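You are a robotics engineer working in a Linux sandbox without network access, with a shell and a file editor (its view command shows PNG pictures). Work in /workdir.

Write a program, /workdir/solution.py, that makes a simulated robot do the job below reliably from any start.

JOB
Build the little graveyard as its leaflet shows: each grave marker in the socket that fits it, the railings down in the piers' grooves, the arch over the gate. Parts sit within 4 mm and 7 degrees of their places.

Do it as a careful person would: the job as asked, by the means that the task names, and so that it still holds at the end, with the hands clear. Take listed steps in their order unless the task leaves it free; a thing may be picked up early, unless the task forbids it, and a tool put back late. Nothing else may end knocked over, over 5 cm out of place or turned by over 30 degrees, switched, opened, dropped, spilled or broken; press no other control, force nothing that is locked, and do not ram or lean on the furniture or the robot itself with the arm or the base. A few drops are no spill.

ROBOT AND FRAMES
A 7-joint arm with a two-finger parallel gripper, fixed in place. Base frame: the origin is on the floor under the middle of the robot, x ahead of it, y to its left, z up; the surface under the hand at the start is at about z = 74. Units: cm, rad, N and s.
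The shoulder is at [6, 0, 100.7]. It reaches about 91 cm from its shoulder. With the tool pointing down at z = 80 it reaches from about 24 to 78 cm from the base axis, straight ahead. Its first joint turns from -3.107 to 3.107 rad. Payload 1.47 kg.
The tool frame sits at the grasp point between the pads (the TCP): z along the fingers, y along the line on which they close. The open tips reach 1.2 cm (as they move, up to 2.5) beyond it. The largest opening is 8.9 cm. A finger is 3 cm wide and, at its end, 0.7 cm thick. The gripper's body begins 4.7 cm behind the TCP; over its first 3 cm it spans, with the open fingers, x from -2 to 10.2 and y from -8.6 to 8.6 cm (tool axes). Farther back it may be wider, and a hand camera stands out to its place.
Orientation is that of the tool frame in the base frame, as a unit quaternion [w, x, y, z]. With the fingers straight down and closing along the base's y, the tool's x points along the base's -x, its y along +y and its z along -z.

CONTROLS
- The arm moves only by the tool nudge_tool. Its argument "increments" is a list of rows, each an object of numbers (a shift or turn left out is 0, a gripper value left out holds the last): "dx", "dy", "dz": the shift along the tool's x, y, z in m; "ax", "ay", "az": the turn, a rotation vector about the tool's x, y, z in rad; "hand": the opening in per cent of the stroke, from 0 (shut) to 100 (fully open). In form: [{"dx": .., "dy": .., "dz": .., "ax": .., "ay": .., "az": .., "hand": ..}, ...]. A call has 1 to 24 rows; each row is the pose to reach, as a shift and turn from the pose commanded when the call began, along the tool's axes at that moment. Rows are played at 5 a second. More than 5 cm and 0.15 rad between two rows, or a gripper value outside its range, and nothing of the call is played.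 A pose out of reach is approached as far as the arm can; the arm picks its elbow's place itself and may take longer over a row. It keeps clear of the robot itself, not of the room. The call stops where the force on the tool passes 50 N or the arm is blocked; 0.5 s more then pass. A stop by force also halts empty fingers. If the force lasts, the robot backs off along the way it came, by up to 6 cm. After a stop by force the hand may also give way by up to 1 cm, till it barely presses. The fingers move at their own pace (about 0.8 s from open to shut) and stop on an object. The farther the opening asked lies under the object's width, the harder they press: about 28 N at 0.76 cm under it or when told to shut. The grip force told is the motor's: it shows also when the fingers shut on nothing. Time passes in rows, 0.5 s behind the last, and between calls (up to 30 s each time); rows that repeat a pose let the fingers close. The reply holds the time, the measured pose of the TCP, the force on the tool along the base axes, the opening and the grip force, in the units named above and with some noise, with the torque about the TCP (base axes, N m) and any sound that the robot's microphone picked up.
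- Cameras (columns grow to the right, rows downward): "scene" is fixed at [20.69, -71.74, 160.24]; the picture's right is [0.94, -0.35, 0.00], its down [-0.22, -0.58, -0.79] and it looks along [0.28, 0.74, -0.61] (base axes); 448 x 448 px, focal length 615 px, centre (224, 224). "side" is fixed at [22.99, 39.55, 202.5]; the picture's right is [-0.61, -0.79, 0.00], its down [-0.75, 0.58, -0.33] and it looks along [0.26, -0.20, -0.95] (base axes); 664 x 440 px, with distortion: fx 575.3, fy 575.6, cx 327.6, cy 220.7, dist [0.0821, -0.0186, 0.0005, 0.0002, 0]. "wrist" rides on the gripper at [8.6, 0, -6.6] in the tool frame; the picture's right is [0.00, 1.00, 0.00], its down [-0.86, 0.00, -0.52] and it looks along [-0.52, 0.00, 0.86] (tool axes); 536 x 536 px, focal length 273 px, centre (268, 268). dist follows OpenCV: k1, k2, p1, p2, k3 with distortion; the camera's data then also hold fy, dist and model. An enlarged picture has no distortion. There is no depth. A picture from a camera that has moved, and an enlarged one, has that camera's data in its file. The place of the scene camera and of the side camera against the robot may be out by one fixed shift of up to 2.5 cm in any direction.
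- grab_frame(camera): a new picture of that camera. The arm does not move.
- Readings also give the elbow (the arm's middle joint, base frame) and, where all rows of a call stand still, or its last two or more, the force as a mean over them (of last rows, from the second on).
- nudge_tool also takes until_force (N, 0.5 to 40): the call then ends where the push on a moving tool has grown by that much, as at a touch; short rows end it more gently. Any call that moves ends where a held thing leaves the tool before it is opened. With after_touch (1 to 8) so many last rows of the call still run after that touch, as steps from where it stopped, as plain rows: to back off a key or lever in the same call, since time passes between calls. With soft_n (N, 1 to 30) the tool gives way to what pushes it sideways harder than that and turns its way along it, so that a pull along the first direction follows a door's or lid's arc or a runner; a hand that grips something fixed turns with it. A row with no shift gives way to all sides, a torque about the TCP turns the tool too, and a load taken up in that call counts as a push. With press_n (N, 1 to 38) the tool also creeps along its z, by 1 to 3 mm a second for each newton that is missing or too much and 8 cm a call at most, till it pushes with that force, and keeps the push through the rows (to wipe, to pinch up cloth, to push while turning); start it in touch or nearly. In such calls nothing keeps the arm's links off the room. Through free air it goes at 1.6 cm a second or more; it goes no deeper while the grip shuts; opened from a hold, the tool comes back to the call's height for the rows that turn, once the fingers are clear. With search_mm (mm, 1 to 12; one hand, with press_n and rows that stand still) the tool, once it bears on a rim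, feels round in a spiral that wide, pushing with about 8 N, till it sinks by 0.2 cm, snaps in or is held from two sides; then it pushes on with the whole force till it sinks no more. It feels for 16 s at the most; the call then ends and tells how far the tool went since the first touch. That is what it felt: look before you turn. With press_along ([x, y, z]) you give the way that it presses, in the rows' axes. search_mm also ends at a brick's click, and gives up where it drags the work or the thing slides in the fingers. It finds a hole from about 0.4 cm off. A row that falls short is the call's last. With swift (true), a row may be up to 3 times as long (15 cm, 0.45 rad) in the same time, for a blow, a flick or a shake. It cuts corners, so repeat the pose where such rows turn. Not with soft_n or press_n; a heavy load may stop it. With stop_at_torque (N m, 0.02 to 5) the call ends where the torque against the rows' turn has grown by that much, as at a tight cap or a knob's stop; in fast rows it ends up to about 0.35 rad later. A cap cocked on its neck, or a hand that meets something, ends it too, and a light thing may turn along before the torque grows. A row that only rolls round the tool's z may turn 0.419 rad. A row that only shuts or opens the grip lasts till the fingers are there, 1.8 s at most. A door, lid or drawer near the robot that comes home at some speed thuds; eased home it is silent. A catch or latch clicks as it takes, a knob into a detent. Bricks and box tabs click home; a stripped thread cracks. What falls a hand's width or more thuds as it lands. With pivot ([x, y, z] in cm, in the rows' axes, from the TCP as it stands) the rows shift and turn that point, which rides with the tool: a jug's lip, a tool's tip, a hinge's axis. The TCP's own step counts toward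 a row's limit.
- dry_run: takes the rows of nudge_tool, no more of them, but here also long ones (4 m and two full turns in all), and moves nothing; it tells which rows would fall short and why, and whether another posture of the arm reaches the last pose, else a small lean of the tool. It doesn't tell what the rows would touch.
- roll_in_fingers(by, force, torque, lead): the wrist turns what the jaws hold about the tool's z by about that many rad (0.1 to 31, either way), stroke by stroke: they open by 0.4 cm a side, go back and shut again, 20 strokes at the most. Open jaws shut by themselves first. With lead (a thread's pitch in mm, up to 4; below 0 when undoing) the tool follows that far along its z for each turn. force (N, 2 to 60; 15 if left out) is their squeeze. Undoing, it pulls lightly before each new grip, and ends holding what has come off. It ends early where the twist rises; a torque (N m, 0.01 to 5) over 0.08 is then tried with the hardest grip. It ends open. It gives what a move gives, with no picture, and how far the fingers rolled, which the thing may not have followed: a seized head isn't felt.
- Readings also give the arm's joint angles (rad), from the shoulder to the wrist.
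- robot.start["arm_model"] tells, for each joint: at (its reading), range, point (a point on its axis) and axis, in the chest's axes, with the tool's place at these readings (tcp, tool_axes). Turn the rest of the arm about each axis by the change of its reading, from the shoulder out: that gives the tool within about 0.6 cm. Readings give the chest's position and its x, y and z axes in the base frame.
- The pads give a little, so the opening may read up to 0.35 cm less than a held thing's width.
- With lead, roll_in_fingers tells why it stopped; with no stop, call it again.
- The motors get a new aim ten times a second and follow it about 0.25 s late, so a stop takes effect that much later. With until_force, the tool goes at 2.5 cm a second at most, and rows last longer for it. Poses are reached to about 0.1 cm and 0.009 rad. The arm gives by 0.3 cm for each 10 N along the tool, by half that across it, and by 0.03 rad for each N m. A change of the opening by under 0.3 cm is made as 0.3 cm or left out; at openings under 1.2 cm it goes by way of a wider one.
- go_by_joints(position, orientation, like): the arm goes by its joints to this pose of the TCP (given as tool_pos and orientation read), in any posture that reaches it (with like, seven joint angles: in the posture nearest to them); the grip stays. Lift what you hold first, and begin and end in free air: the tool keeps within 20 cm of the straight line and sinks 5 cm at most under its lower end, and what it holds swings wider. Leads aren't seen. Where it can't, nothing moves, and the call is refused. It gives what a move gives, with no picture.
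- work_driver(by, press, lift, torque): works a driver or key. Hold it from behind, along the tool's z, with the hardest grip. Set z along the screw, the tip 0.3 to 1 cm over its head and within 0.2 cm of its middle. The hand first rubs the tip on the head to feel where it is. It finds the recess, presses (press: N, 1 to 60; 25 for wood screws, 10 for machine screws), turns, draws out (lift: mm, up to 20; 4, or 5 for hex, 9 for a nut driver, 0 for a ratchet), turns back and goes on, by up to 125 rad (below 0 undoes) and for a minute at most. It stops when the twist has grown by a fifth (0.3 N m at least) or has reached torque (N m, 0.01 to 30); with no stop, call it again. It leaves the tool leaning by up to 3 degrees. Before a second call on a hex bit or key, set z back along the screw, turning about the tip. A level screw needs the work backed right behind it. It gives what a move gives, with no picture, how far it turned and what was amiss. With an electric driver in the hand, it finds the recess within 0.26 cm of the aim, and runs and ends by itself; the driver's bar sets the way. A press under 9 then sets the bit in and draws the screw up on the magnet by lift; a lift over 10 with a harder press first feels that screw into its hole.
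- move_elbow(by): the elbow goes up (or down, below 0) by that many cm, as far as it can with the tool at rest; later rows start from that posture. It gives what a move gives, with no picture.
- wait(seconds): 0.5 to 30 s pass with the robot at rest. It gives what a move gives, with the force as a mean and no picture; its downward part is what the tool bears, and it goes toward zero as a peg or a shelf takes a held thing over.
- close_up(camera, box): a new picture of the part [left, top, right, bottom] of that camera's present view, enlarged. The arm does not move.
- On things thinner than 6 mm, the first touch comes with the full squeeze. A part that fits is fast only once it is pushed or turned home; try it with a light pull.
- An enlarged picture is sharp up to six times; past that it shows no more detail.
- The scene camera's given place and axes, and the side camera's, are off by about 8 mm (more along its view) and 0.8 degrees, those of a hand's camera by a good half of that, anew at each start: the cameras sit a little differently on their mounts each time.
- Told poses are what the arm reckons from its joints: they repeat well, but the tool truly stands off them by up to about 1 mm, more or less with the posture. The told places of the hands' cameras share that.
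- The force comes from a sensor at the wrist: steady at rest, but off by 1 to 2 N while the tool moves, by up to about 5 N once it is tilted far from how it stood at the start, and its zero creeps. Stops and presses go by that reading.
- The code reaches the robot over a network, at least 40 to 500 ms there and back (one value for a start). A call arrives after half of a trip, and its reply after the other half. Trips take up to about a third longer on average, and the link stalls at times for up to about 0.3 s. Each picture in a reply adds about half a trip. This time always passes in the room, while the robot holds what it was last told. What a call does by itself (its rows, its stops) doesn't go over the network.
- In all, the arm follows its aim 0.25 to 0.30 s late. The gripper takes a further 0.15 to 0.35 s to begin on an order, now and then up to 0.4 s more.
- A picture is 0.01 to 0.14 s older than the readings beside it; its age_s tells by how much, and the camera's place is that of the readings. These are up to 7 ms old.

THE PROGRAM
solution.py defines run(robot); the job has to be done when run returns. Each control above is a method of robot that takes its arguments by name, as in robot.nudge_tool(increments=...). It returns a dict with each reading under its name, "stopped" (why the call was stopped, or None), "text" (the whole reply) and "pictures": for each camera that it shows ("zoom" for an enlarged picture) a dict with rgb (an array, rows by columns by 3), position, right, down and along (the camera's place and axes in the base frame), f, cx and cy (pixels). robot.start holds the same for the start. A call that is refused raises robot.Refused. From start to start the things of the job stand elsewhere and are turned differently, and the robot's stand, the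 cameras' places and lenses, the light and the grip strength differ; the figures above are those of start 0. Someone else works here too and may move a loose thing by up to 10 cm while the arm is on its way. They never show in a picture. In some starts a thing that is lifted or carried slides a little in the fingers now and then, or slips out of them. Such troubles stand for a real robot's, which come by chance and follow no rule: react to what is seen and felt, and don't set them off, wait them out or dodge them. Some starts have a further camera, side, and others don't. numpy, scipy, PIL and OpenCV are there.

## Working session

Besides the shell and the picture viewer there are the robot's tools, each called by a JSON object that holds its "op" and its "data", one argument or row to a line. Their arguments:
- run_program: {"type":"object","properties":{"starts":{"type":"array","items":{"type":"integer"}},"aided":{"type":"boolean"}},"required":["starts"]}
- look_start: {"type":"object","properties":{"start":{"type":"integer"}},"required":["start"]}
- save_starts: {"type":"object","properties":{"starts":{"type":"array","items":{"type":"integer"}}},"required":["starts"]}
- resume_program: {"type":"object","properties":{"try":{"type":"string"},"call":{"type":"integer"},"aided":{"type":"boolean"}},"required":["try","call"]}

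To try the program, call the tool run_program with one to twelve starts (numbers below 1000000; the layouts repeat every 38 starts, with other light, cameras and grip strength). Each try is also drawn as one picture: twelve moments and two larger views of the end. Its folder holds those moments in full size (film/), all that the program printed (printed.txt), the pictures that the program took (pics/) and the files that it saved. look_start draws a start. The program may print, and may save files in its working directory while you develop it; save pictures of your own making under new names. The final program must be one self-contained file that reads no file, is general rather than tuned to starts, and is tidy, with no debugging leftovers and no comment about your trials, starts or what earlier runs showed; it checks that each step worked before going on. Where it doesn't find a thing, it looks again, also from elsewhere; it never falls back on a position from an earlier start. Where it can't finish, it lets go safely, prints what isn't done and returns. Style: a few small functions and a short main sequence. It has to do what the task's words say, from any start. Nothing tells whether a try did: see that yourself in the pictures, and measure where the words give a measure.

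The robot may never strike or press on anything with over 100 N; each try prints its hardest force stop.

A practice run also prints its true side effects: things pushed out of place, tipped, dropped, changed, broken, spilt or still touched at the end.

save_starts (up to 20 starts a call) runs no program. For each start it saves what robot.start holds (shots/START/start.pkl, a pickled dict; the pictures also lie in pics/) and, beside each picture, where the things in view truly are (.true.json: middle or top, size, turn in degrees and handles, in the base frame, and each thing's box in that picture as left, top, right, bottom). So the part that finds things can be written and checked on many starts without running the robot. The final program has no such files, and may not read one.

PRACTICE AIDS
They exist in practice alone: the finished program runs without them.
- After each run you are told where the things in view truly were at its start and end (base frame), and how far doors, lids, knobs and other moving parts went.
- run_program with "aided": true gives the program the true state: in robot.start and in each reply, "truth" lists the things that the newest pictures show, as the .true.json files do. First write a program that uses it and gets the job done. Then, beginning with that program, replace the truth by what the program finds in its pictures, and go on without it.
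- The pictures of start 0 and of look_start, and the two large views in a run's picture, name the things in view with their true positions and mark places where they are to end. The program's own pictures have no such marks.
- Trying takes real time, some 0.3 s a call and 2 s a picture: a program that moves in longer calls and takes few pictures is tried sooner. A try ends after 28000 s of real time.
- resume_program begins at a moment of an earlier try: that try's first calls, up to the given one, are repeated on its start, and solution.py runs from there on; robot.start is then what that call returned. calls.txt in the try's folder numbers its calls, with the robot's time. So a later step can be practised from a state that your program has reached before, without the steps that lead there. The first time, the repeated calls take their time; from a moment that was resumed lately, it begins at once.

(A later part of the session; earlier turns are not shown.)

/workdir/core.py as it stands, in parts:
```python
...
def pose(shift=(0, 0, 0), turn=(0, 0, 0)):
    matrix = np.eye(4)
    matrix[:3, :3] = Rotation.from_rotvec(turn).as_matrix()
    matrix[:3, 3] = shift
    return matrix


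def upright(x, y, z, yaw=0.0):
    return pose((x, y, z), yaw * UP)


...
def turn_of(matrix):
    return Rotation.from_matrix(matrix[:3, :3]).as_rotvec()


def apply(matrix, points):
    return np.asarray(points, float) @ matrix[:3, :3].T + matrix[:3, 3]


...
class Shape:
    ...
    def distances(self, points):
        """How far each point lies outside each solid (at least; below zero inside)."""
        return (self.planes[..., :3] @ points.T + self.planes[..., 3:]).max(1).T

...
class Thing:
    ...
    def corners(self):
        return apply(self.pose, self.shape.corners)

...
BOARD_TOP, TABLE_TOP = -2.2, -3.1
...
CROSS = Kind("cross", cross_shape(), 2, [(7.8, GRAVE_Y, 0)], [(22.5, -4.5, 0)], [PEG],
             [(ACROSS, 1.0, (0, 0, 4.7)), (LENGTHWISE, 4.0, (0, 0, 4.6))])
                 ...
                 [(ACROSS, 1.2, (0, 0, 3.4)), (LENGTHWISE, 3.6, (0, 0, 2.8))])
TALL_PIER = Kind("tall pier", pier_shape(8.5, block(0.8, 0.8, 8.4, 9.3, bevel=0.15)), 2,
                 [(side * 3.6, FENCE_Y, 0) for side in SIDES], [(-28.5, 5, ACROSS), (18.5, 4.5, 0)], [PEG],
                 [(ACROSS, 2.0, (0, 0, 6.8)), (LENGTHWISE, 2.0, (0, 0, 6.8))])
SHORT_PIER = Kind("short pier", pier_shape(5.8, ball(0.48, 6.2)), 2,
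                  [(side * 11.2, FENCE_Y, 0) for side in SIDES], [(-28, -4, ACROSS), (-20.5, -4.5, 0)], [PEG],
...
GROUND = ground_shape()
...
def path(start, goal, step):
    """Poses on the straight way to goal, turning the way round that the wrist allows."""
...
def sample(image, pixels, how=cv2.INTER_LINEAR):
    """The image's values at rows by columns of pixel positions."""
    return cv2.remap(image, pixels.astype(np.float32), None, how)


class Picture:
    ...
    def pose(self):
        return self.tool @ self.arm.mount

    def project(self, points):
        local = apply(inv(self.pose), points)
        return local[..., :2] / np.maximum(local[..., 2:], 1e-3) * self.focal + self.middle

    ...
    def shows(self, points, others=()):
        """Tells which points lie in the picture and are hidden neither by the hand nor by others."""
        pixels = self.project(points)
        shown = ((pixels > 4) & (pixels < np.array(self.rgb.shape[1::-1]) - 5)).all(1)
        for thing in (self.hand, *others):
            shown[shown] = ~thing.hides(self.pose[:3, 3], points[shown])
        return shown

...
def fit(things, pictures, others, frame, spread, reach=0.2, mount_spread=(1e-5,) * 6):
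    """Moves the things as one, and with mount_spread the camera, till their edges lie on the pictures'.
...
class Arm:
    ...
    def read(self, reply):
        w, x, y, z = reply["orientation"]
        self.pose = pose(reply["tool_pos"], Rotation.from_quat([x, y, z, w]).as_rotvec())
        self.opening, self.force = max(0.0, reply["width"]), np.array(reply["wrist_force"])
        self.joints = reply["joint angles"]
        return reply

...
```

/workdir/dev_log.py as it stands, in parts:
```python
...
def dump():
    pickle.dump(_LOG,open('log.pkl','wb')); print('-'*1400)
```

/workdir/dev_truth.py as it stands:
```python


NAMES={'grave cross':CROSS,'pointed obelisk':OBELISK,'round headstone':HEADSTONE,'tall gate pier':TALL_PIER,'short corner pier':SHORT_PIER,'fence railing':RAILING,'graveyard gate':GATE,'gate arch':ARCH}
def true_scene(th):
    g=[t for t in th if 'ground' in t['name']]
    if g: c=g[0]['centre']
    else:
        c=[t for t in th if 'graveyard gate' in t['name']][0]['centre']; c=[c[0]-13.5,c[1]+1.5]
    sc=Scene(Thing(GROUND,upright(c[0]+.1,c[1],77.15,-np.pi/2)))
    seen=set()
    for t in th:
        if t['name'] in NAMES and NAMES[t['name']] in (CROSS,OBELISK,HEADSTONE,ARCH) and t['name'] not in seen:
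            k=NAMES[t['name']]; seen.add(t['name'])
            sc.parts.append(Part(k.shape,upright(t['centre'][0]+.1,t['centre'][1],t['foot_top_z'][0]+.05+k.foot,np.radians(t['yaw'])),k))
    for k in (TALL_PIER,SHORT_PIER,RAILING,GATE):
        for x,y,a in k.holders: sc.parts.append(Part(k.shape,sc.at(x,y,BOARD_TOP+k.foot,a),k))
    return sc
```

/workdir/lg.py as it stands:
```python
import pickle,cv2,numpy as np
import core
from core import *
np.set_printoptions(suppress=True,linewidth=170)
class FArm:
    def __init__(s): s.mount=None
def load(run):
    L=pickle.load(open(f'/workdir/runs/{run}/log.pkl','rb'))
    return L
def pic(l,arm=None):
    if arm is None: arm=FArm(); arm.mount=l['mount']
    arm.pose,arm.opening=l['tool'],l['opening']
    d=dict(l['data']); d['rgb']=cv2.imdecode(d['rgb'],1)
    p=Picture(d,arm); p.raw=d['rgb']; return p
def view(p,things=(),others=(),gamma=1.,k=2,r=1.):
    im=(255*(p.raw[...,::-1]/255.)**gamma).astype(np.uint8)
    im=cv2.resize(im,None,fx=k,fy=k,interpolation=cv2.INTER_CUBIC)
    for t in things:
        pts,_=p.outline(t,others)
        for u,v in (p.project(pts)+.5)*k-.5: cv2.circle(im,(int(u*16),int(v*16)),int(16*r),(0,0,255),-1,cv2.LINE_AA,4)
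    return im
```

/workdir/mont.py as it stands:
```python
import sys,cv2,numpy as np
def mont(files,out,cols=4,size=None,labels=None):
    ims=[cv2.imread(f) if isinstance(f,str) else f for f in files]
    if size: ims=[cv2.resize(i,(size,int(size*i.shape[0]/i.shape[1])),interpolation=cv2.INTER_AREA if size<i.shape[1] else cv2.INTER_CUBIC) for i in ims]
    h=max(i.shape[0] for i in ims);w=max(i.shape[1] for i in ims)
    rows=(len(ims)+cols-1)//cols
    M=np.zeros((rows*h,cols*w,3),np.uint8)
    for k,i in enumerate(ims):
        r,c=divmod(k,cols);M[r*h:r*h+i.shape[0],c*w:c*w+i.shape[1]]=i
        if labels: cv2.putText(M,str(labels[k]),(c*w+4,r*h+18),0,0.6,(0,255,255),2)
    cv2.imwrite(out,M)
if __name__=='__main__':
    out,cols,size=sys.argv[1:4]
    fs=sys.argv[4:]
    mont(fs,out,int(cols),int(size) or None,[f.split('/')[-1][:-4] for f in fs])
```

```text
truly, at the end (base frame, cm): short corner pier middle [56.3, 12.5, 79.0], turned -90.0 degrees; tall gate pier middle [65.8, 20.5, 80.3], turned 0.0 degrees; tall gate pier middle [65.3, -26.5, 80.3], turned -90.0 degrees; short corner pier middle [56.8, 20.0, 79.0], turned 0.0 degrees; fence railing middle [74.3, 13.5, 77.4], turned -90.0 degrees; fence railing middle [74.3, 1.5, 77.4], turned -90.0 degrees; graveyard gate middle [74.3, -9.5, 78.6], turned -90.0 degrees; gate arch middle [77.7, -1.9, 78.0], turned 96.0 degrees; round headstone middle [72.2, -31.4, 78.3], turned 103.0 degrees; pointed obelisk middle [65.3, 11.5, 79.8], turned -60.0 degrees; grave cross middle [43.2, -34.7, 75.6], turned 140.0 degrees; graveyard ground middle [60.8, -8.0, 76.2], turned -90.0 degrees; little graveyard board middle [66.8, -8.0, 75.0], turned -90.0 degrees
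2] w 8.88 q3 0.21 q7 -0.95  
  t44 nudge step 3.5 op None {} -> [ 71.74  11.84 100.14] err [ 0.02  0.05 -0.01] rot 0.2 F [-0.2  0.3 -0.2] w 8.88 q3 0.00 q7 0.17  
  t49 nudge step 3.5 op None {} -> [ 70.94  -2.01 100.22] err [ 0.04 -0.01  0.07] rot 0.3 F [ 0.1  0.3 -0.1] w 8.88 q3 -0.23 q7 1.17  
  t53 nudge step 3.5 op None {} -> [ 72.23  -7.9  100.15] err [-0.07  0.03  0.  ] rot 0.4 F [0.1 0.3 0. ] w 8.88 q3 -0.03 q7 -0.12  
  t58 nudge step 3.5 op None {} -> [ 70.95 -14.02 100.16] err [ 0.05 -0.02  0.01] rot 0.2 F [ 0.1  0.5 -0.3] w 8.88 q3 0.14 q7 -1.41  
  t62 nudge step 3.5 op None {} -> [ 67.62 -25.8  100.14] err [-0.02 -0.   -0.01] rot 0.3 F [ 0.1  0.1 -0.1] w 8.88 q3 -0.06 q7 -0.41  
  t66 nudge step 3.5 op None {} -> [ 64.3  -32.49 100.18] err [0.02 0.05 0.03] rot 0.1 F [-0.2  0.3  0.2] w 8.88 q3 -0.25 q7 0.69  
  t70 nudge step 3.5 op None {} -> [ 50.85 -30.06 100.09] err [-0.05 -0.06 -0.06] rot 0.3 F [0.1 0.1 0. ] w 8.88 q3 -0.27 q7 0.34  
  t75 nudge step 3.5 op None {} -> [ 48.92  -9.98 100.13] err [ 0.02  0.02 -0.02] rot 0.3 F [0.  0.2 0. ] w 8.88 q3 -0.07 q7 -1.25  
-----------------------------------------------------------------------------------------------------------------------------------------------------------------------------------------------------------------------------------------------------------------------------------------------------------------------------------------------------------------------------------------------------------------------------------------------------------------------------------------------------------------------------------------------------------------------------------------------------------------------------------------------------------------------------------------------------------------------------------------------------------------------------------------------------------------------------------------------------------------------------------------------------------------------------------------------------------------------------------------------------------------------------------------------------------------------------------------------------------------------------------------------------------------------------------------------------------------------------------------------------------------------------------------------------------------------------------------------------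---------------------------------------------------------------------------------------------------

start 21: the program ran to its end; ended at 68 s after 35 calls; force stops 0; side effects: none; picture: runs/011_start21/film.png
truly, at the start (base frame, cm): short corner pier middle [51.3, 27.5, 79.0], turned -90.0 degrees; tall gate pier middle [60.8, 35.5, 80.3], turned 0.0 degrees; tall gate pier middle [60.3, -11.5, 80.3], turned -90.0 degrees; short corner pier middle [51.8, 35.0, 79.0], turned 0.0 degrees; fence railing middle [69.3, 28.5, 77.4], turned -90.0 degrees; fence railing middle [69.3, 16.5, 77.4], turned -90.0 degrees; graveyard gate middle [69.3, 5.5, 78.6], turned -90.0 degrees; gate arch middle [69.3, -10.6, 78.0], turned 135.0 degrees; round headstone middle [69.9, -23.9, 78.3], turned 119.0 degrees; pointed obelisk middle [61.2, 29.0, 79.8], turned -54.0 degrees; grave cross middle [36.7, 6.5, 78.1], turned -109.0 degrees; graveyard ground middle [55.8, 7.0, 76.2], turned -90.0 degrees; little graveyard board middle [61.8, 7.0, 75.0], turned -90.0 degrees
truly, at the end (base frame, cm): short corner pier middle [51.3, 27.5, 79.0], turned -90.0 degrees; tall gate pier middle [60.8, 35.5, 80.3], turned 0.0 degrees; tall gate pier middle [60.3, -11.5, 80.3], turned -90.0 degrees; short corner pier middle [51.8, 35.0, 79.0], turned 0.0 degrees; fence railing middle [69.3, 28.5, 77.4], turned -90.0 degrees; fence railing middle [69.3, 16.5, 77.4], turned -90.0 degrees; graveyard gate middle [69.3, 5.5, 78.6], turned -90.0 degrees; gate arch middle [69.3, -10.6, 78.0], turned 135.0 degrees; round headstone middle [69.9, -23.9, 78.3], turned 119.0 degrees; pointed obelisk middle [61.2, 29.0, 79.8], turned -54.0 degrees; grave cross middle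 [36.7, 6.5, 78.1], turned -109.0 degrees; graveyard ground middle [55.8, 7.0, 76.2], turned -90.0 degrees; little graveyard board middle [61.8, 7.0, 75.0], turned -90.0 degrees
 0. ] w 8.88 q3 0.20 q7 -0.70  
  t40 nudge step 3.5 op None {} -> [ 67.38  26.8  100.1 ] err [ 0.03  0.04 -0.05] rot 0.4 F [0.  0.2 0. ] w 8.88 q3 -0.01 q7 0.41  
  t44 nudge step 3.5 op None {} -> [ 65.93  12.97 100.17] err [ 0.03 -0.03  0.02] rot 0.2 F [ 0.3 -0.1  0.2] w 8.88 q3 -0.24 q7 1.42  
  t48 nudge step 3.5 op None {} -> [ 67.83   7.01 100.11] err [-0.07  0.01 -0.04] rot 0.1 F [0.3 0.  0. ] w 8.88 q3 -0.06 q7 0.10  
  t52 nudge step 3.5 op None {} -> [ 65.95   1.03 100.2 ] err [0.05 0.03 0.05] rot 0.3 F [ 0.1 -0.2  0.1] w 8.88 q3 0.10 q7 -1.19  
  t56 nudge step 3.5 op None {} -> [ 67.86 -13.02 100.08] err [-0.04 -0.02 -0.07] rot 0.1 F [0.3 0.  0.1] w 8.88 q3 -0.13 q7 -0.24  
  t59 nudge step 3.5 op None {} -> [ 61.93 -19.03 100.17] err [ 0.03 -0.03  0.02] rot 0.2 F [ 0.2 -0.2  0.1] w 8.88 q3 -0.35 q7 0.85  
  t62 nudge step 3.5 op None {} -> [ 45.91 -15.01 100.15] err [ 0.01 -0.01  0.  ] rot 0.1 F [0.1 0.3 0.3] w 8.88 q3 -0.34 q7 0.66  
  t67 nudge step 3.5 op None {} -> [ 43.88   4.96 100.21] err [-0.02 -0.04  0.06] rot 0.2 F [ 0.1 -0.2  0.1] w 8.88 q3 -0.28 q7 -0.81  
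--------------------------------------------------------------------------------------------------------------------------------------------------------------------------------------------------------------------------------------------------------------------------------------------------------------------------------------------------------------------------------------------------------------------------------------------------------------------------------------------------------------------------------------------------------------------------------------------------------------------------------------------------------------------------------------------------------------------------------------------------------------------------------------------------------------------------------------------------------------------------------------------------------------------------------------------------------------------------------------------------------------------------------------------------------------------------------------------------------------------------------------------------------------------------------------------------------------------------------------------------------------------------------------------------------------------------------------------------------------------------------------------------------------------------------------------------------

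start 24: the program ran to its end; ended at 68 s after 35 calls; force stops 0; side effects: none; picture: runs/011_start24/film.png
truly, at the start (base frame, cm): short corner pier middle [51.3, 17.5, 79.0], turned -90.0 degrees; tall gate pier middle [60.8, 25.5, 80.3], turned 0.0 degrees; tall gate pier middle [60.3, -21.5, 80.3], turned -90.0 degrees; short corner pier middle [51.8, 25.0, 79.0], turned 0.0 degrees; fence railing middle [69.3, 18.5, 77.4], turned -90.0 degrees; fence railing middle [69.3, 6.5, 77.4], turned -90.0 degrees; graveyard gate middle [69.3, -4.5, 78.6], turned -90.0 degrees; gate arch middle [74.5, -15.6, 78.0], turned 100.0 degrees; round headstone middle [69.3, -28.9, 78.3], turned -65.0 degrees; pointed obelisk middle [60.3, 16.5, 79.8], turned -60.0 degrees; grave cross middle [50.9, -33.9, 79.0], turned 179.0 degrees
truly, at the end (base frame, cm): short corner pier middle [51.3, 17.5, 79.0], turned -90.0 degrees; tall gate pier middle [60.8, 25.5, 80.3], turned 0.0 degrees; tall gate pier middle [60.3, -21.5, 80.3], turned -90.0 degrees; short corner pier middle [51.8, 25.0, 79.0], turned 0.0 degrees; fence railing middle [69.3, 18.5, 77.4], turned -90.0 degrees; fence railing middle [69.3, 6.5, 77.4], turned -90.0 degrees; graveyard gate middle [69.3, -4.5, 78.6], turned -90.0 degrees; gate arch middle [74.5, -15.6, 78.0], turned 100.0 degrees; round headstone middle [69.3, -28.9, 78.3], turned -65.0 degrees; pointed obelisk middle [60.3, 16.5, 79.8], turned -60.0 degrees; grave cross middle [50.9, -33.9, 79.0], turned 179.0 degrees; graveyard ground middle [55.8, -3.0, 76.2], turned -90.0 degrees; little graveyard board middle [61.8, -3.0, 75.0], turned -90.0 degrees
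.88 q3 0.22 q7 -0.85  
  t40 nudge step 3.5 op None {} -> [ 67.9   17.01 100.12] err [ 0.    0.01 -0.03] rot 0.3 F [-0.1 -0.1 -0.1] w 8.88 q3 0.01 q7 0.27  
  t44 nudge step 3.5 op None {} -> [ 65.91   2.98 100.21] err [ 0.01 -0.02  0.06] rot 0.2 F [-0.2 -0.1 -0.1] w 8.88 q3 -0.23 q7 1.26  
  t48 nudge step 3.5 op None {} -> [ 67.98  -2.98 100.08] err [ 0.08  0.02 -0.07] rot 0.2 F [-0.1 -0.2 -0.3] w 8.88 q3 -0.06 q7 -0.06  
  t51 nudge step 3.5 op None {} -> [ 65.87  -9.03 100.18] err [-0.03 -0.03  0.03] rot 0.3 F [-0.1 -0.1 -0.3] w 8.88 q3 0.10 q7 -1.35  
  t55 nudge step 3.5 op None {} -> [ 67.92 -22.97 100.16] err [0.02 0.03 0.01] rot 0.2 F [-0.1  0.  -0.2] w 8.88 q3 -0.12 q7 -0.39  
  t59 nudge step 3.5 op None {} -> [ 61.95 -29.02 100.11] err [ 0.05 -0.02 -0.04] rot 0.5 F [-0.1  0.1 -0.1] w 8.88 q3 -0.35 q7 0.68  
  t62 nudge step 3.5 op None {} -> [ 45.92 -24.9  100.17] err [0.02 0.1  0.02] rot 0.2 F [ 0.  -0.3 -0.3] w 8.88 q3 -0.36 q7 0.42  
  t67 nudge step 3.5 op None {} -> [ 43.89  -5.05 100.14] err [-0.01 -0.05 -0.01] rot 0.5 F [-0.2  0.  -0.3] w 8.88 q3 -0.28 q7 -1.07  
-----------------------------------------------------------------------------------------------------------------------------------------------------------------------------------------------------------------------------------------------------------------------------------------------------------------------------------------------------------------------------------------------------------------------------------------------------------------------------------------------------------------------------------------------------------------------------------------------------------------------------------------------------------------------------------------------------------------------------------------------------------------------------------------------------------------------------------------------------------------------------------------------------------------------------------------------------------------------------------------------------------------------------------------------------------------------------------------------------------------------------------------------------------------------------------------------------------------------------------------------------------------------------------------------------------------------------------------------------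---------------------------------------------------------------------------------------------------

start 27: the program ran to its end; ended at 71 s after 35 calls; force stops 0; side effects: none; picture: runs/011_start27/film.png
truly, at the start (base frame, cm): short corner pier middle [51.3, 7.5, 79.0], turned -90.0 degrees; tall gate pier middle [60.8, 15.5, 80.3], turned 0.0 degrees; tall gate pier middle [60.3, -31.5, 80.3], turned -90.0 degrees; short corner pier middle [51.8, 15.0, 79.0], turned 0.0 degrees; fence railing middle [69.3, 8.5, 77.4], turned -90.0 degrees; fence railing middle [69.3, -3.5, 77.4], turned -90.0 degrees; graveyard gate middle [69.3, -14.5, 78.6], turned -90.0 degrees; gate arch middle [71.8, -23.9, 78.0], turned -161.0 degrees; round headstone middle [62.2, -37.2, 78.3], turned -176.0 degrees; pointed obelisk middle [74.7, 0.5, 79.8], turned 151.0 degrees; grave cross middle [54.4, -37.9, 79.0], turned 149.0 degrees; graveyard ground middle [55.8, -13.0, 76.2], turned -90.0 degrees; little graveyard board middle [61.8, -13.0, 75.0], turned -90.0 degrees
truly, at the end (base frame, cm): short corner pier middle [51.3, 7.5, 79.0], turned -90.0 degrees; tall gate pier middle [60.8, 15.5, 80.3], turned 0.0 degrees; tall gate pier middle [60.3, -31.5, 80.3], turned -90.0 degrees; short corner pier middle [51.8, 15.0, 79.0], turned 0.0 degrees; fence railing middle [69.3, 8.5, 77.4], turned -90.0 degrees; fence railing middle [69.3, -3.5, 77.4], turned -90.0 degrees; graveyard gate middle [69.3, -14.5, 78.6], turned -90.0 degrees; gate arch middle [71.8, -23.9, 78.0], turned -161.0 degrees; round headstone middle [62.2, -37.2, 78.3], turned -176.0 degrees; pointed obelisk middle [74.7, 0.5, 79.8], turned 151.0 degrees; grave cross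 middle [54.4, -37.9, 79.0], turned 149.0 degrees; graveyard ground middle [55.8, -13.0, 76.2], turned -90.0 degrees; little graveyard board middle [61.8, -13.0, 75.0], turned -90.0 degrees
.88 q3 0.23 q7 -1.02  
  t41 nudge step 3.5 op None {} -> [ 67.82   7.   100.12] err [-0.08 -0.   -0.03] rot 0.2 F [-0.2  0.   0. ] w 8.88 q3 0.04 q7 0.13  
  t45 nudge step 3.5 op None {} -> [ 65.96  -7.   100.17] err [ 0.06 -0.    0.02] rot 0.1 F [-0.3 -0.2 -0.1] w 8.88 q3 -0.20 q7 1.10  
  t49 nudge step 3.5 op None {} -> [ 67.85 -13.05 100.12] err [-0.05 -0.05 -0.03] rot 0.2 F [-0.1  0.1  0.1] w 8.88 q3 -0.03 q7 -0.21  
  t54 nudge step 3.5 op None {} -> [ 65.84 -18.98 100.2 ] err [-0.06  0.02  0.05] rot 0.4 F [0.  0.1 0. ] w 8.88 q3 0.15 q7 -1.49  
  t57 nudge step 3.5 op None {} -> [ 65.05 -31.44 100.11] err [ 0.06  0.01 -0.04] rot 0.3 F [-0.2 -0.2  0. ] w 8.88 q3 -0.07 q7 -0.51  
  t61 nudge step 3.5 op None {} -> [ 60.96 -38.32 100.17] err [ 0.04 -0.01  0.02] rot 0.4 F [0.  0.  0.1] w 8.88 q3 -0.26 q7 0.59  
  t64 nudge step 3.5 op None {} -> [ 45.91 -34.88 100.09] err [ 0.01  0.12 -0.06] rot 0.5 F [-0.1  0.2  0.2] w 8.88 q3 -0.30 q7 0.22  
  t70 nudge step 3.5 op None {} -> [ 43.95 -15.04 100.26] err [ 0.05 -0.04  0.11] rot 0.5 F [ 0.3 -0.1 -0.1] w 8.88 q3 -0.15 q7 -1.38  
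--------------------------------------------------------------------------------------------------------------------------------------------------------------------------------------------------------------------------------------------------------------------------------------------------------------------------------------------------------------------------------------------------------------------------------------------------------------------------------------------------------------------------------------------------------------------------------------------------------------------------------------------------------------------------------------------------------------------------------------------------------------------------------------------------------------------------------------------------------------------------------------------------------------------------------------------------------------------------------------------------------------------------------------------------------------------------------------------------------------------------------------------------------------------------------------------------------------------------------------------------------------------------------------------------------------------------------------------------------------------------------------------------------------------------------------------------------

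start 30: the program ran to its end; ended at 74 s after 35 calls; force stops 0; side effects: none; picture: runs/011_start30/film.png
truly, at the start (base frame, cm): short corner pier middle [51.3, 37.5, 79.0], turned -90.0 degrees; tall gate pier middle [60.8, 45.5, 80.3], turned 0.0 degrees; tall gate pier middle [60.3, -1.5, 80.3], turned -90.0 degrees; short corner pier middle [51.8, 45.0, 79.0], turned 0.0 degrees; fence railing middle [69.3, 38.5, 77.4], turned -90.0 degrees; fence railing middle [69.3, 26.5, 77.4], turned -90.0 degrees; graveyard gate middle [69.3, 15.5, 78.6], turned -90.0 degrees; gate arch middle [70.0, 7.5, 78.0], turned 179.0 degrees; round headstone middle [70.8, -10.5, 78.3], turned 95.0 degrees; pointed obelisk middle [60.3, 36.5, 79.8], turned -60.0 degrees; grave cross middle [40.5, 8.4, 78.1], turned 148.0 degrees; graveyard ground middle [55.8, 17.0, 76.2], turned -90.0 degrees; little graveyard board middle [61.8, 17.0, 75.0], turned -90.0 degrees
truly, at the end (base frame, cm): short corner pier middle [51.3, 37.5, 79.0], turned -90.0 degrees; tall gate pier middle [60.8, 45.5, 80.3], turned 0.0 degrees; tall gate pier middle [60.3, -1.5, 80.3], turned -90.0 degrees; short corner pier middle [51.8, 45.0, 79.0], turned 0.0 degrees; fence railing middle [69.3, 38.5, 77.4], turned -90.0 degrees; fence railing middle [69.3, 26.5, 77.4], turned -90.0 degrees; graveyard gate middle [69.3, 15.5, 78.6], turned -90.0 degrees; gate arch middle [70.0, 7.5, 78.0], turned 179.0 degrees; round headstone middle [70.8, -10.5, 78.3], turned 95.0 degrees; pointed obelisk middle [60.3, 36.5, 79.8], turned -60.0 degrees; grave cross middle [40.5, 8.4, 78.1], turned 148.0 degrees; graveyard ground middle [55.8, 17.0, 76.2], turned -90.0 degrees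; little graveyard board middle [61.8, 17.0, 75.0], turned -90.0 degrees
.1] w 8.88 q3 0.20 q7 -0.57  
  t44 nudge step 3.5 op None {} -> [ 63.21  34.21 100.16] err [-0.05 -0.02  0.01] rot 0.2 F [-0.1 -0.1 -0.1] w 8.88 q3 0.02 q7 0.54  
  t48 nudge step 3.5 op None {} -> [ 66.    23.   100.09] err [ 0.1   0.   -0.06] rot 0.3 F [ 0.2 -0.1 -0.2] w 8.88 q3 -0.20 q7 1.57  
  t52 nudge step 3.5 op None {} -> [ 67.85  17.   100.19] err [-0.05 -0.    0.04] rot 0.3 F [ 0.3  0.  -0.2] w 8.88 q3 -0.02 q7 0.27  
  t56 nudge step 3.5 op None {} -> [ 65.9   11.03 100.08] err [ 0.    0.03 -0.07] rot 0.1 F [-0.1  0.2 -0.2] w 8.88 q3 0.17 q7 -1.00  
  t61 nudge step 3.5 op None {} -> [ 67.95  -3.03 100.21] err [ 0.05 -0.03  0.06] rot 0.2 F [0.3 0.1 0.2] w 8.88 q3 -0.07 q7 -0.07  
  t65 nudge step 3.5 op None {} -> [ 61.92  -8.96 100.14] err [ 0.02  0.04 -0.01] rot 0.2 F [0.1 0.2 0.1] w 8.88 q3 -0.28 q7 1.06  
  t68 nudge step 3.5 op None {} -> [ 45.83  -5.04 100.07] err [-0.07 -0.04 -0.08] rot 0.3 F [0.2 0.2 0. ] w 8.88 q3 -0.23 q7 0.90  
  t73 nudge step 3.5 op None {} -> [ 43.96  15.   100.21] err [0.06 0.   0.06] rot 0.3 F [ 0.2  0.1 -0.3] w 8.88 q3 -0.18 q7 -0.61  
----------------------------------------------------------------------------------------------------------------------------------------------------------------------------------------------------------------------------------------------------------------------------------------------------------------------------------------------------------------------------------------------------------------------------------------------------------------------------------------------------------------------------------------------------------------------------------------------------------------------------------------------------------------------------------------------------------------------------------------------------------------------------------------------------------------------------------------------------------------------------------------------------------------------------------------------------------------------------------------------------------------------------------------------------------------------------------------------------------------------------------------------------------------------------------------------------------------------------------------------------------------------------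----------------------------------------------------------------------------------------------------------------------------------------------------------------------------
```

```bash
cd /workdir; cat > /tmp/a.py <<'E'
import sys; sys.path.insert(0,'/workdir')
from lg import *
from mont import mont
L=load('011_start19')
ims=[cv2.imdecode(l['data']['rgb'],1)[...,::-1] for l in L[:1]+L[7:]]
ims+=[cv2.imdecode(load(f'011_start{s}')[0]['data']['rgb'],1)[...,::-1] for s in (7,15)]
mont(ims,'v/a.png',4,440)
E
python /tmp/a.py
```

```text
(no output)
```

View /workdir/v/a.png

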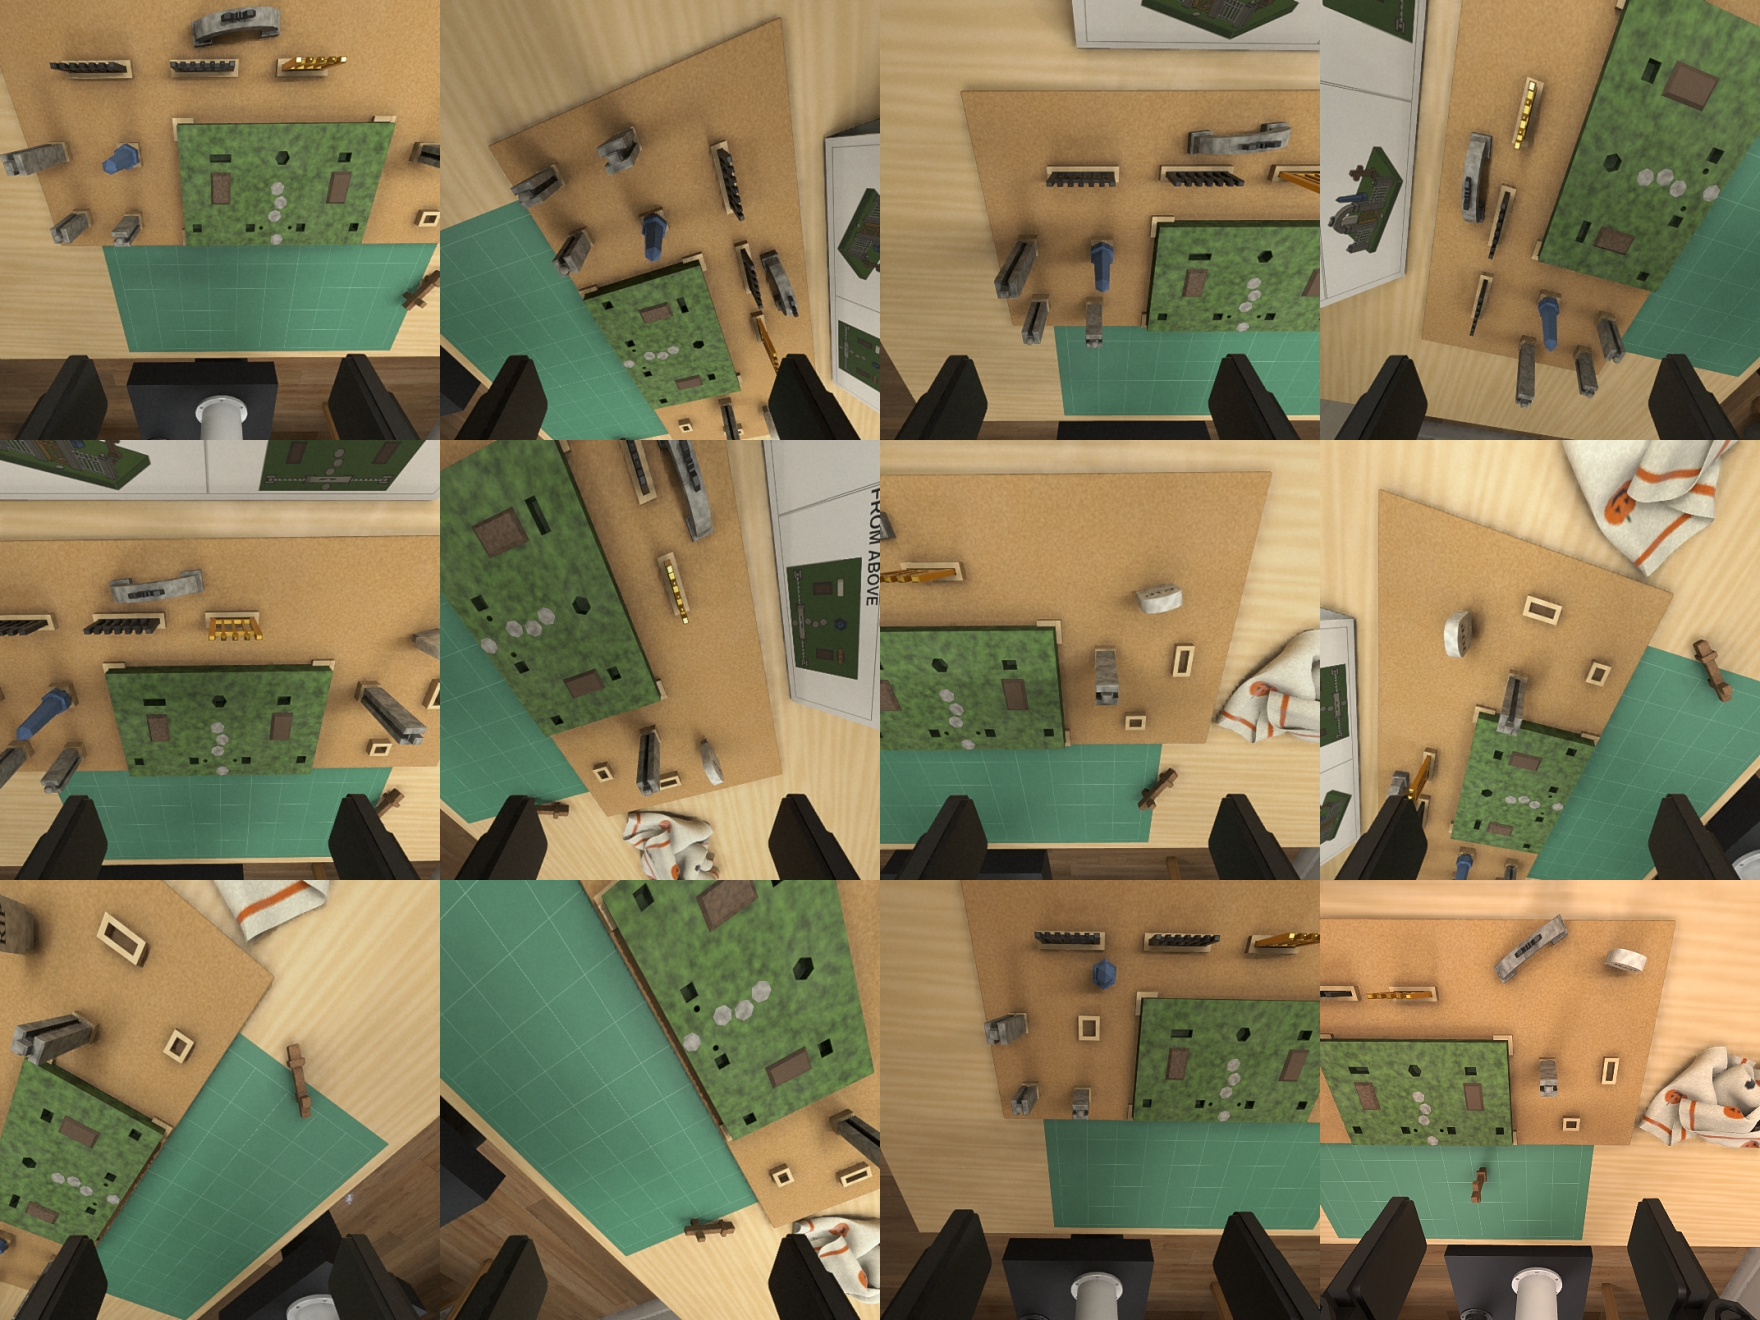

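```bash
cd /workdir; cat > t9.py <<'E'
from lg import *
import time,sys
exec(open('dev_truth.py').read())
def tints(rgb):
    r,g,b=np.log(np.moveaxis(rgb,-1,0)+6)
    return r-g,b-g,g
def grass_patch(picture,z=77.1):
    red,blue,_=tints(picture.rgb)
    mask=cv2.morphologyEx(((red<0.02)&(red-blue>0.1)&(blue<-0.25)).astype(np.uint8),cv2.MORPH_OPEN,np.ones((5,5)))
    c=max(cv2.findContours(mask,cv2.RETR_EXTERNAL,cv2.CHAIN_APPROX_SIMPLE)[0],key=cv2.contourArea)
    rays=picture.rays(c[:,0]); eye=picture.pose[:3,3]
    pts=eye+rays*(z-eye[2])/rays[:,2:]
    return cv2.minAreaRect(pts[:,:2].astype(np.float32))
for s in (3,7,9,12,15,19,21,24,27,30):
    L=load(f'011_start{s}'); arm=FArm(); arm.mount=L[0]['mount']
    P=[pic(l,arm) for l in L[:7]]
    sc=true_scene(L[0]['truth']); m0=arm.mount.copy()
    print(s,sc.ground.pose[:2,3],[np.round(np.hstack(grass_patch(p)),1) for p in (P[0],P[2])])
    rng=np.random.default_rng(s); out=[]
    for k in range(5):
        arm.mount=m0
        g=Thing(GROUND,sc.ground.pose@upright(*rng.normal(0,.6,3),rng.normal(0,.02)))
        fit([g],P[1:],[],pose(g.centre),(1,1,1,.001,.001,.05),1.8,mount_spread=(.5,.5,.5,.01,.01,.01))
        sh=fit([g],P[1:],[],pose(g.centre),(1,1,.3,.001,.001,.05),.3,mount_spread=(.5,.5,.5,.01,.01,.01))
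        out.append(round(sh,2))
    print('   ',out,g.pose[:3,3].round(2),(inv(m0)@arm.mount)[:3,3].round(2),np.degrees(turn_of(inv(m0)@arm.mount)).round(2))
    pickle.dump((g.pose,arm.mount),open(f'/tmp/cal{s}.pkl','wb'))
E
time python t9.py
```

```text
3 [60.9  2. ] [array([60. ,  1.2, 16.3, 26.4,  0.4]), array([60. ,  1.2, 16.7, 26.6,  0.1])]
    [np.float64(0.47), np.float64(0.26), np.float64(0.4), np.float64(0.95), np.float64(0.95)] [60.8   2.07 77.13] [-0.59 -0.84  0.1 ] [ 0.12 -0.44  0.18]
7 [ 60.9 -18. ] [array([ 60.8, -18.3,  26.6,  16.3,  89.2]), array([ 61. , -18. ,  26.7,  16.8,  89.2])]
    [np.float64(0.95), np.float64(0.95), np.float64(0.95), np.float64(0.95), np.float64(0.95)] [ 60.81 -18.02  77.06] [-0.25  0.05  0.91] [ 0.19  0.5  -0.61]
9 [55.9 -8. ] [array([55.8, -8.2, 16.2, 26.2,  0.1]), array([55.9, -8.1, 26.4, 16.6, 89.9])]
    [np.float64(0.94), np.float64(0.94), np.float64(0.94), np.float64(0.94), np.float64(0.94)] [55.85 -7.93 77.14] [-0.18  0.05  0.28] [ 0.27 -0.   -0.19]
12 [55.9  7. ] [array([56.3,  7.5, 26.1, 16.2, 89.8]), array([56.3,  7.5, 26.1, 16.4, 89.9])]
    [np.float64(0.8), np.float64(0.8), np.float64(0.8), np.float64(0.8), np.float64(0.8)] [55.8   6.98 77.  ] [ 0.08 -0.16  0.36] [-0.63  0.7   0.15]
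15 [55.9 17. ] [array([56.3, 17. , 25.7, 16. , 89.5]), array([56.3, 17.3, 25.6, 16.1, 89.7])]
    [np.float64(0.95), np.float64(0.95), np.float64(0.59), np.float64(0.95), np.float64(0.95)] [55.78 17.03 77.15] [ 0.42  0.13 -0.32] [-0.39 -0.06 -0.33]
19 [60.9 -8. ] [array([60.2, -8.4, 16.5, 26.8,  0.3]), array([60. , -8.1, 17.1, 27.1,  0.4])]
    [np.float64(0.94), np.float64(0.94), np.float64(0.94), np.float64(0.94), np.float64(0.94)] [60.82 -8.   77.11] [-0.09 -0.92  0.77] [-0.   -0.08  0.24]
21 [55.9  7. ] [array([55.8,  7.1, 16.3, 26.1,  0.6]), array([55.9,  7. , 16.5, 26.1,  0.5])]
    [np.float64(0.95), np.float64(0.95), np.float64(0.95), np.float64(0.95), np.float64(0.95)] [55.79  7.   77.1 ] [-0.27 -0.25  0.02] [-0.28  0.35  0.64]
24 [55.9 -3. ] [array([55.9, -2.4, 26. , 16. , 89.9]), array([55.9, -2.4, 26. , 16.4, 89.7])]
    [np.float64(0.94), np.float64(0.94), np.float64(0.94), np.float64(0.94), np.float64(0.94)] [55.77 -3.   76.99] [ 0.17 -0.17  0.04] [ 0.02  0.64 -0.25]
27 [ 55.9 -13. ] [array([ 55.6, -13.3,  16.2,  26.2,   0.2]), array([ 55.7, -13.3,  16.4,  26.1,   0.1])]
    [np.float64(0.95), np.float64(0.95), np.float64(0.95), np.float64(0.95), np.float64(0.95)] [ 55.83 -13.01  77.14] [-0.08 -0.22 -0.14] [ 0.17 -0.3   0.05]
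30 [55.9 17. ] [array([55.6, 16.9, 16.2, 26.3,  0.2]), array([55.8, 16.8, 26.1, 16.4, 90. ])]
    [np.float64(0.91), np.float64(0.91), np.float64(0.91), np.float64(0.91), np.float64(0.91)] [55.9  16.95 76.99] [-0.27 -0.38  0.11] [-0.01  0.21  0.25]
real	0m19.342s
user	0m19.227s
sys	0m0.190s
```

```bash
cd /workdir; cat > t10.py <<'E'
from lg import *
import time,sys
exec(open('dev_truth.py').read())
import matplotlib; matplotlib.use('Agg'); import matplotlib.pyplot as plt
def tints(rgb):
    r,g,b=np.log(np.moveaxis(rgb,-1,0)+6)
    return r-g,b-g,g
def inner(shape,n=150):
    rng=np.random.default_rng(0); p=rng.uniform(shape.corners.min(0),shape.corners.max(0),(20000,3))
    return p[shape.distances(p).min(1)<-0.1][:n]
fig,ax=plt.subplots(2,2,figsize=(17,14)); ax=ax.ravel()
D={}
for s in (3,7,9,12,15,19,21,24,27,30):
    L=load(f'011_start{s}'); arm=FArm(); gp,arm.mount=pickle.load(open(f'/tmp/cal{s}.pkl','rb'))
    P=[pic(l,arm) for l in L[7:]]
    sc=true_scene(L[0]['truth']); b=sc.ground.pose; sc.ground.pose=gp
    for p in sc.parts: p.pose=gp@inv(b)@p.pose
    rng=np.random.default_rng(0)
    def col(pts,oth):
        return np.vstack([sample(p.rgb,p.project(pts[m])[None])[0] for p in P for m in [p.shows(pts,oth)] if m.any()])
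    gr=col(apply(gp,np.c_[rng.uniform(-12,12,200),rng.uniform(-7,7,200),np.zeros(200)]),sc.parts)
    ref=np.median(np.array(tints(gr)),axis=1)
    D.setdefault('grass',[]).append(np.array(tints(gr)).T-ref)
    pts=np.c_[rng.uniform(-32,32,400),rng.uniform(-8,20,400),np.full(400,BOARD_TOP)]; pts=pts[(abs(pts[:,0])>15)|(pts[:,1]>10)]
    ck=np.array(tints(col(apply(gp,pts),sc.parts+[sc.ground]))).T
    D.setdefault('cork',[]).append(ck-ref)
    print(s,ref.round(2),(np.median(ck,0)-ref).round(2))
    D.setdefault('mat',[]).append(np.array(tints(col(apply(gp,np.c_[rng.uniform(-10,10,50),rng.uniform(-22,-12,50),np.full(50,TABLE_TOP)]),sc.parts+[sc.ground]))).T-ref)
    D.setdefault('table',[]).append(np.array(tints(col(apply(gp,np.c_[rng.uniform(-35,-28,50),rng.uniform(-22,-12,50),np.full(50,TABLE_TOP)]),sc.parts+[sc.ground]))).T-ref)
    for p in sc.parts:
        if s==19 and p.kind is CROSS: continue
        pts=inner(p.shape); pts=pts[pts[:,2]>0]
        D.setdefault(p.kind.name,[]).append(np.array(tints(col(apply(p.pose,pts),[o for o in sc.parts if o is not p]))).T-ref)
cols=dict(grass='lime',cork='tan',mat='teal',table='pink',cross='red',obelisk='blue',headstone='cyan',railing='k',gate='gold',arch='magenta'); cols['tall pier']='gray'; cols['short pier']='purple'
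for k,v in D.items():
    v=np.vstack(v); print(k,np.percentile(v,[5,25,50,75,95],axis=0).T.round(2).tolist())
    v=v[np.random.permutation(len(v))[:700]]
    ax[0].plot(v[:,0],v[:,1],'.',c=cols[k],ms=3,label=k); ax[1].plot(v[:,0]-v[:,1],v[:,2],'.',c=cols[k],ms=3); ax[2].plot(v[:,0],v[:,2],'.',c=cols[k],ms=3); ax[3].plot(v[:,1],v[:,2],'.',c=cols[k],ms=3)
ax[0].legend(); [a.set_title(t) for a,t in zip(ax,('red vs blue','red-blue vs light','red vs light','blue vs light'))]; plt.tight_layout(); plt.savefig('v/a.png',dpi=85)
E
python t10.py
```

```text
Traceback (most recent call last):
  File "/workdir/t10.py", line 4, in <module>
    import matplotlib; matplotlib.use('Agg'); import matplotlib.pyplot as plt
    ^^^^^^^^^^^^^^^^^
ModuleNotFoundError: No module named 'matplotlib'
```

View /workdir/v/a.png

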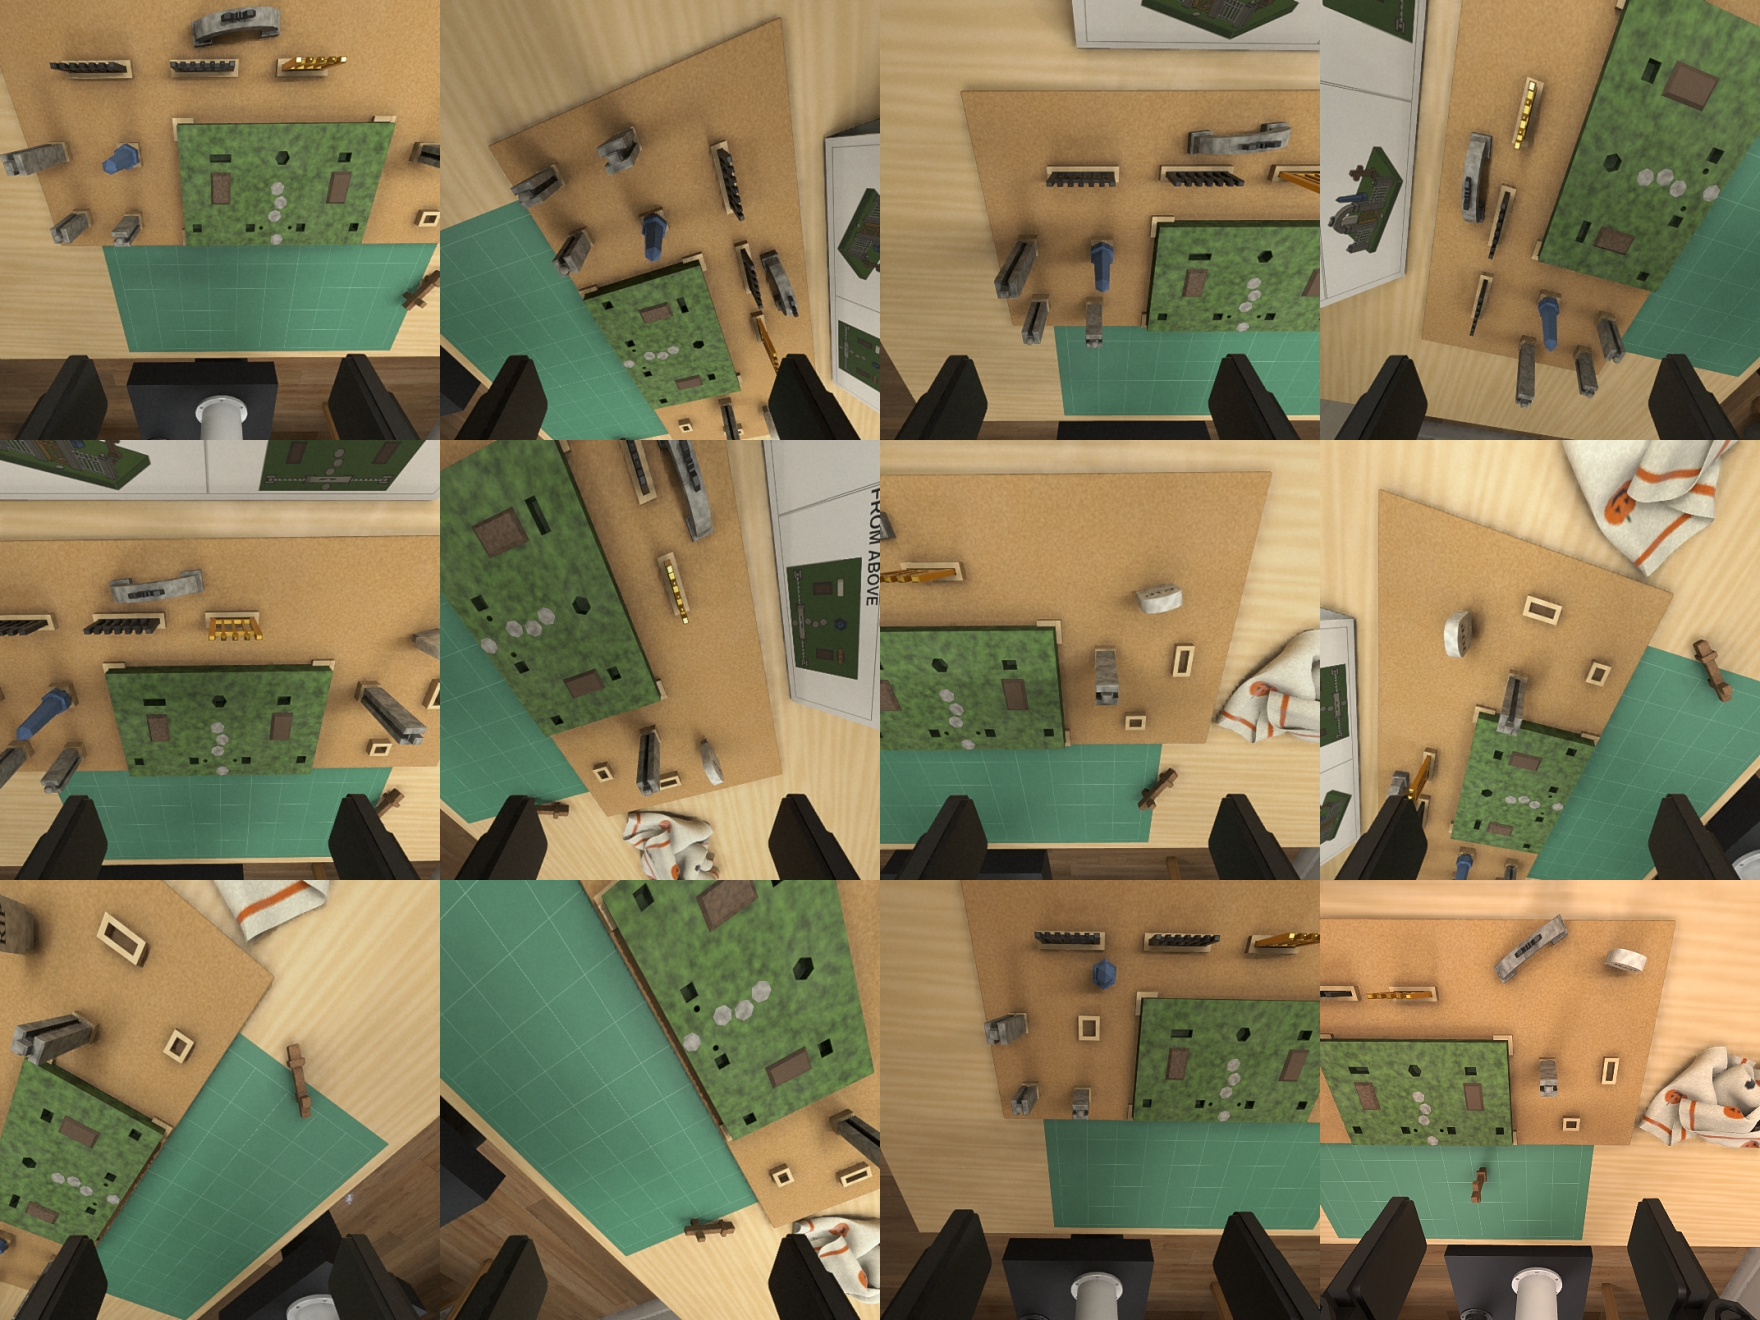

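```bash
cd /workdir; python - <<'E'
s=open('t10.py').read()
s=s.replace("import matplotlib; matplotlib.use('Agg'); import matplotlib.pyplot as plt\n","").replace("fig,ax=plt.subplots(2,2,figsize=(17,14)); ax=ax.ravel()\n","")
s=s[:s.index("cols=dict(")]+'''
cols={'grass':(0,220,0),'cork':(120,170,210),'mat':(150,150,0),'table':(200,170,255),'cross':(0,0,255),'obelisk':(255,0,0),'headstone':(255,255,0),'railing':(0,0,0),'gate':(0,200,255),'arch':(255,0,255),'tall pier':(128,128,128),'short pier':(128,0,128)}
im=np.full((600,1200,3),255,np.uint8)
for k,v in D.items():
    v=np.vstack(v); print(k,np.percentile(v,[10,50,90],axis=0).T.round(2).tolist())
    for r,b,l in v[np.random.permutation(len(v))[:700]]:
        cv2.circle(im,(int(200+r*400),int(450-b*350)),1,cols[k],-1); cv2.circle(im,(int(900+(r-b)*200),int(200-l*200)),1,cols[k],-1)
cv2.imwrite('v/a.png',im)
'''
open('t10.py','w').write(s)
E
python t10.py
```

```text
3 [-0.16 -0.48  4.81] [0.42 0.04 0.17]
7 [-0.15 -0.49  4.61] [0.42 0.04 0.19]
9 [-0.18 -0.46  4.8 ] [0.42 0.04 0.21]
12 [-0.13 -0.51  4.8 ] [0.41 0.04 0.18]
15 [-0.1  -0.48  4.86] [0.41 0.03 0.16]
19 [-0.18 -0.46  4.71] [0.42 0.04 0.2 ]
21 [-0.15 -0.47  4.63] [0.42 0.04 0.18]
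24 [-0.2  -0.43  4.77] [0.42 0.04 0.21]
27 [-0.16 -0.46  4.7 ] [0.41 0.04 0.18]
30 [-0.15 -0.49  4.7 ] [0.42 0.03 0.14]
grass [[-0.02, 0.0, 0.05], [-0.05, 0.0, 0.09], [-0.29, 0.0, 0.15]]
cork [[0.4, 0.42, 0.44], [0.02, 0.04, 0.07], [-0.07, 0.18, 0.34]]
mat [[-0.25, -0.23, -0.19], [0.22, 0.23, 0.26], [0.04, 0.16, 0.28]]
table [[0.32, 0.33, 0.34], [0.12, 0.16, 0.19], [0.29, 0.38, 0.47]]
arch [[0.21, 0.23, 0.3], [0.26, 0.35, 0.38], [-0.6, -0.08, 0.28]]
headstone [[0.2, 0.28, 0.32], [0.23, 0.28, 0.38], [-0.09, 0.2, 0.68]]
obelisk [[0.0, 0.03, 0.09], [0.58, 0.63, 0.67], [-0.75, -0.45, -0.26]]
cross [[0.39, 0.45, 0.53], [0.0, 0.07, 0.15], [-0.79, -0.49, -0.04]]
tall pier [[0.22, 0.27, 0.31], [0.24, 0.28, 0.35], [-0.95, -0.33, -0.03]]
short pier [[0.22, 0.27, 0.29], [0.26, 0.29, 0.35], [-0.81, -0.37, -0.12]]
railing [[0.24, 0.33, 0.4], [0.09, 0.23, 0.37], [-1.27, -0.84, -0.55]]
gate [[0.26, 0.56, 0.67], [-0.88, -0.41, -0.03], [-0.5, -0.18, 0.58]]
```

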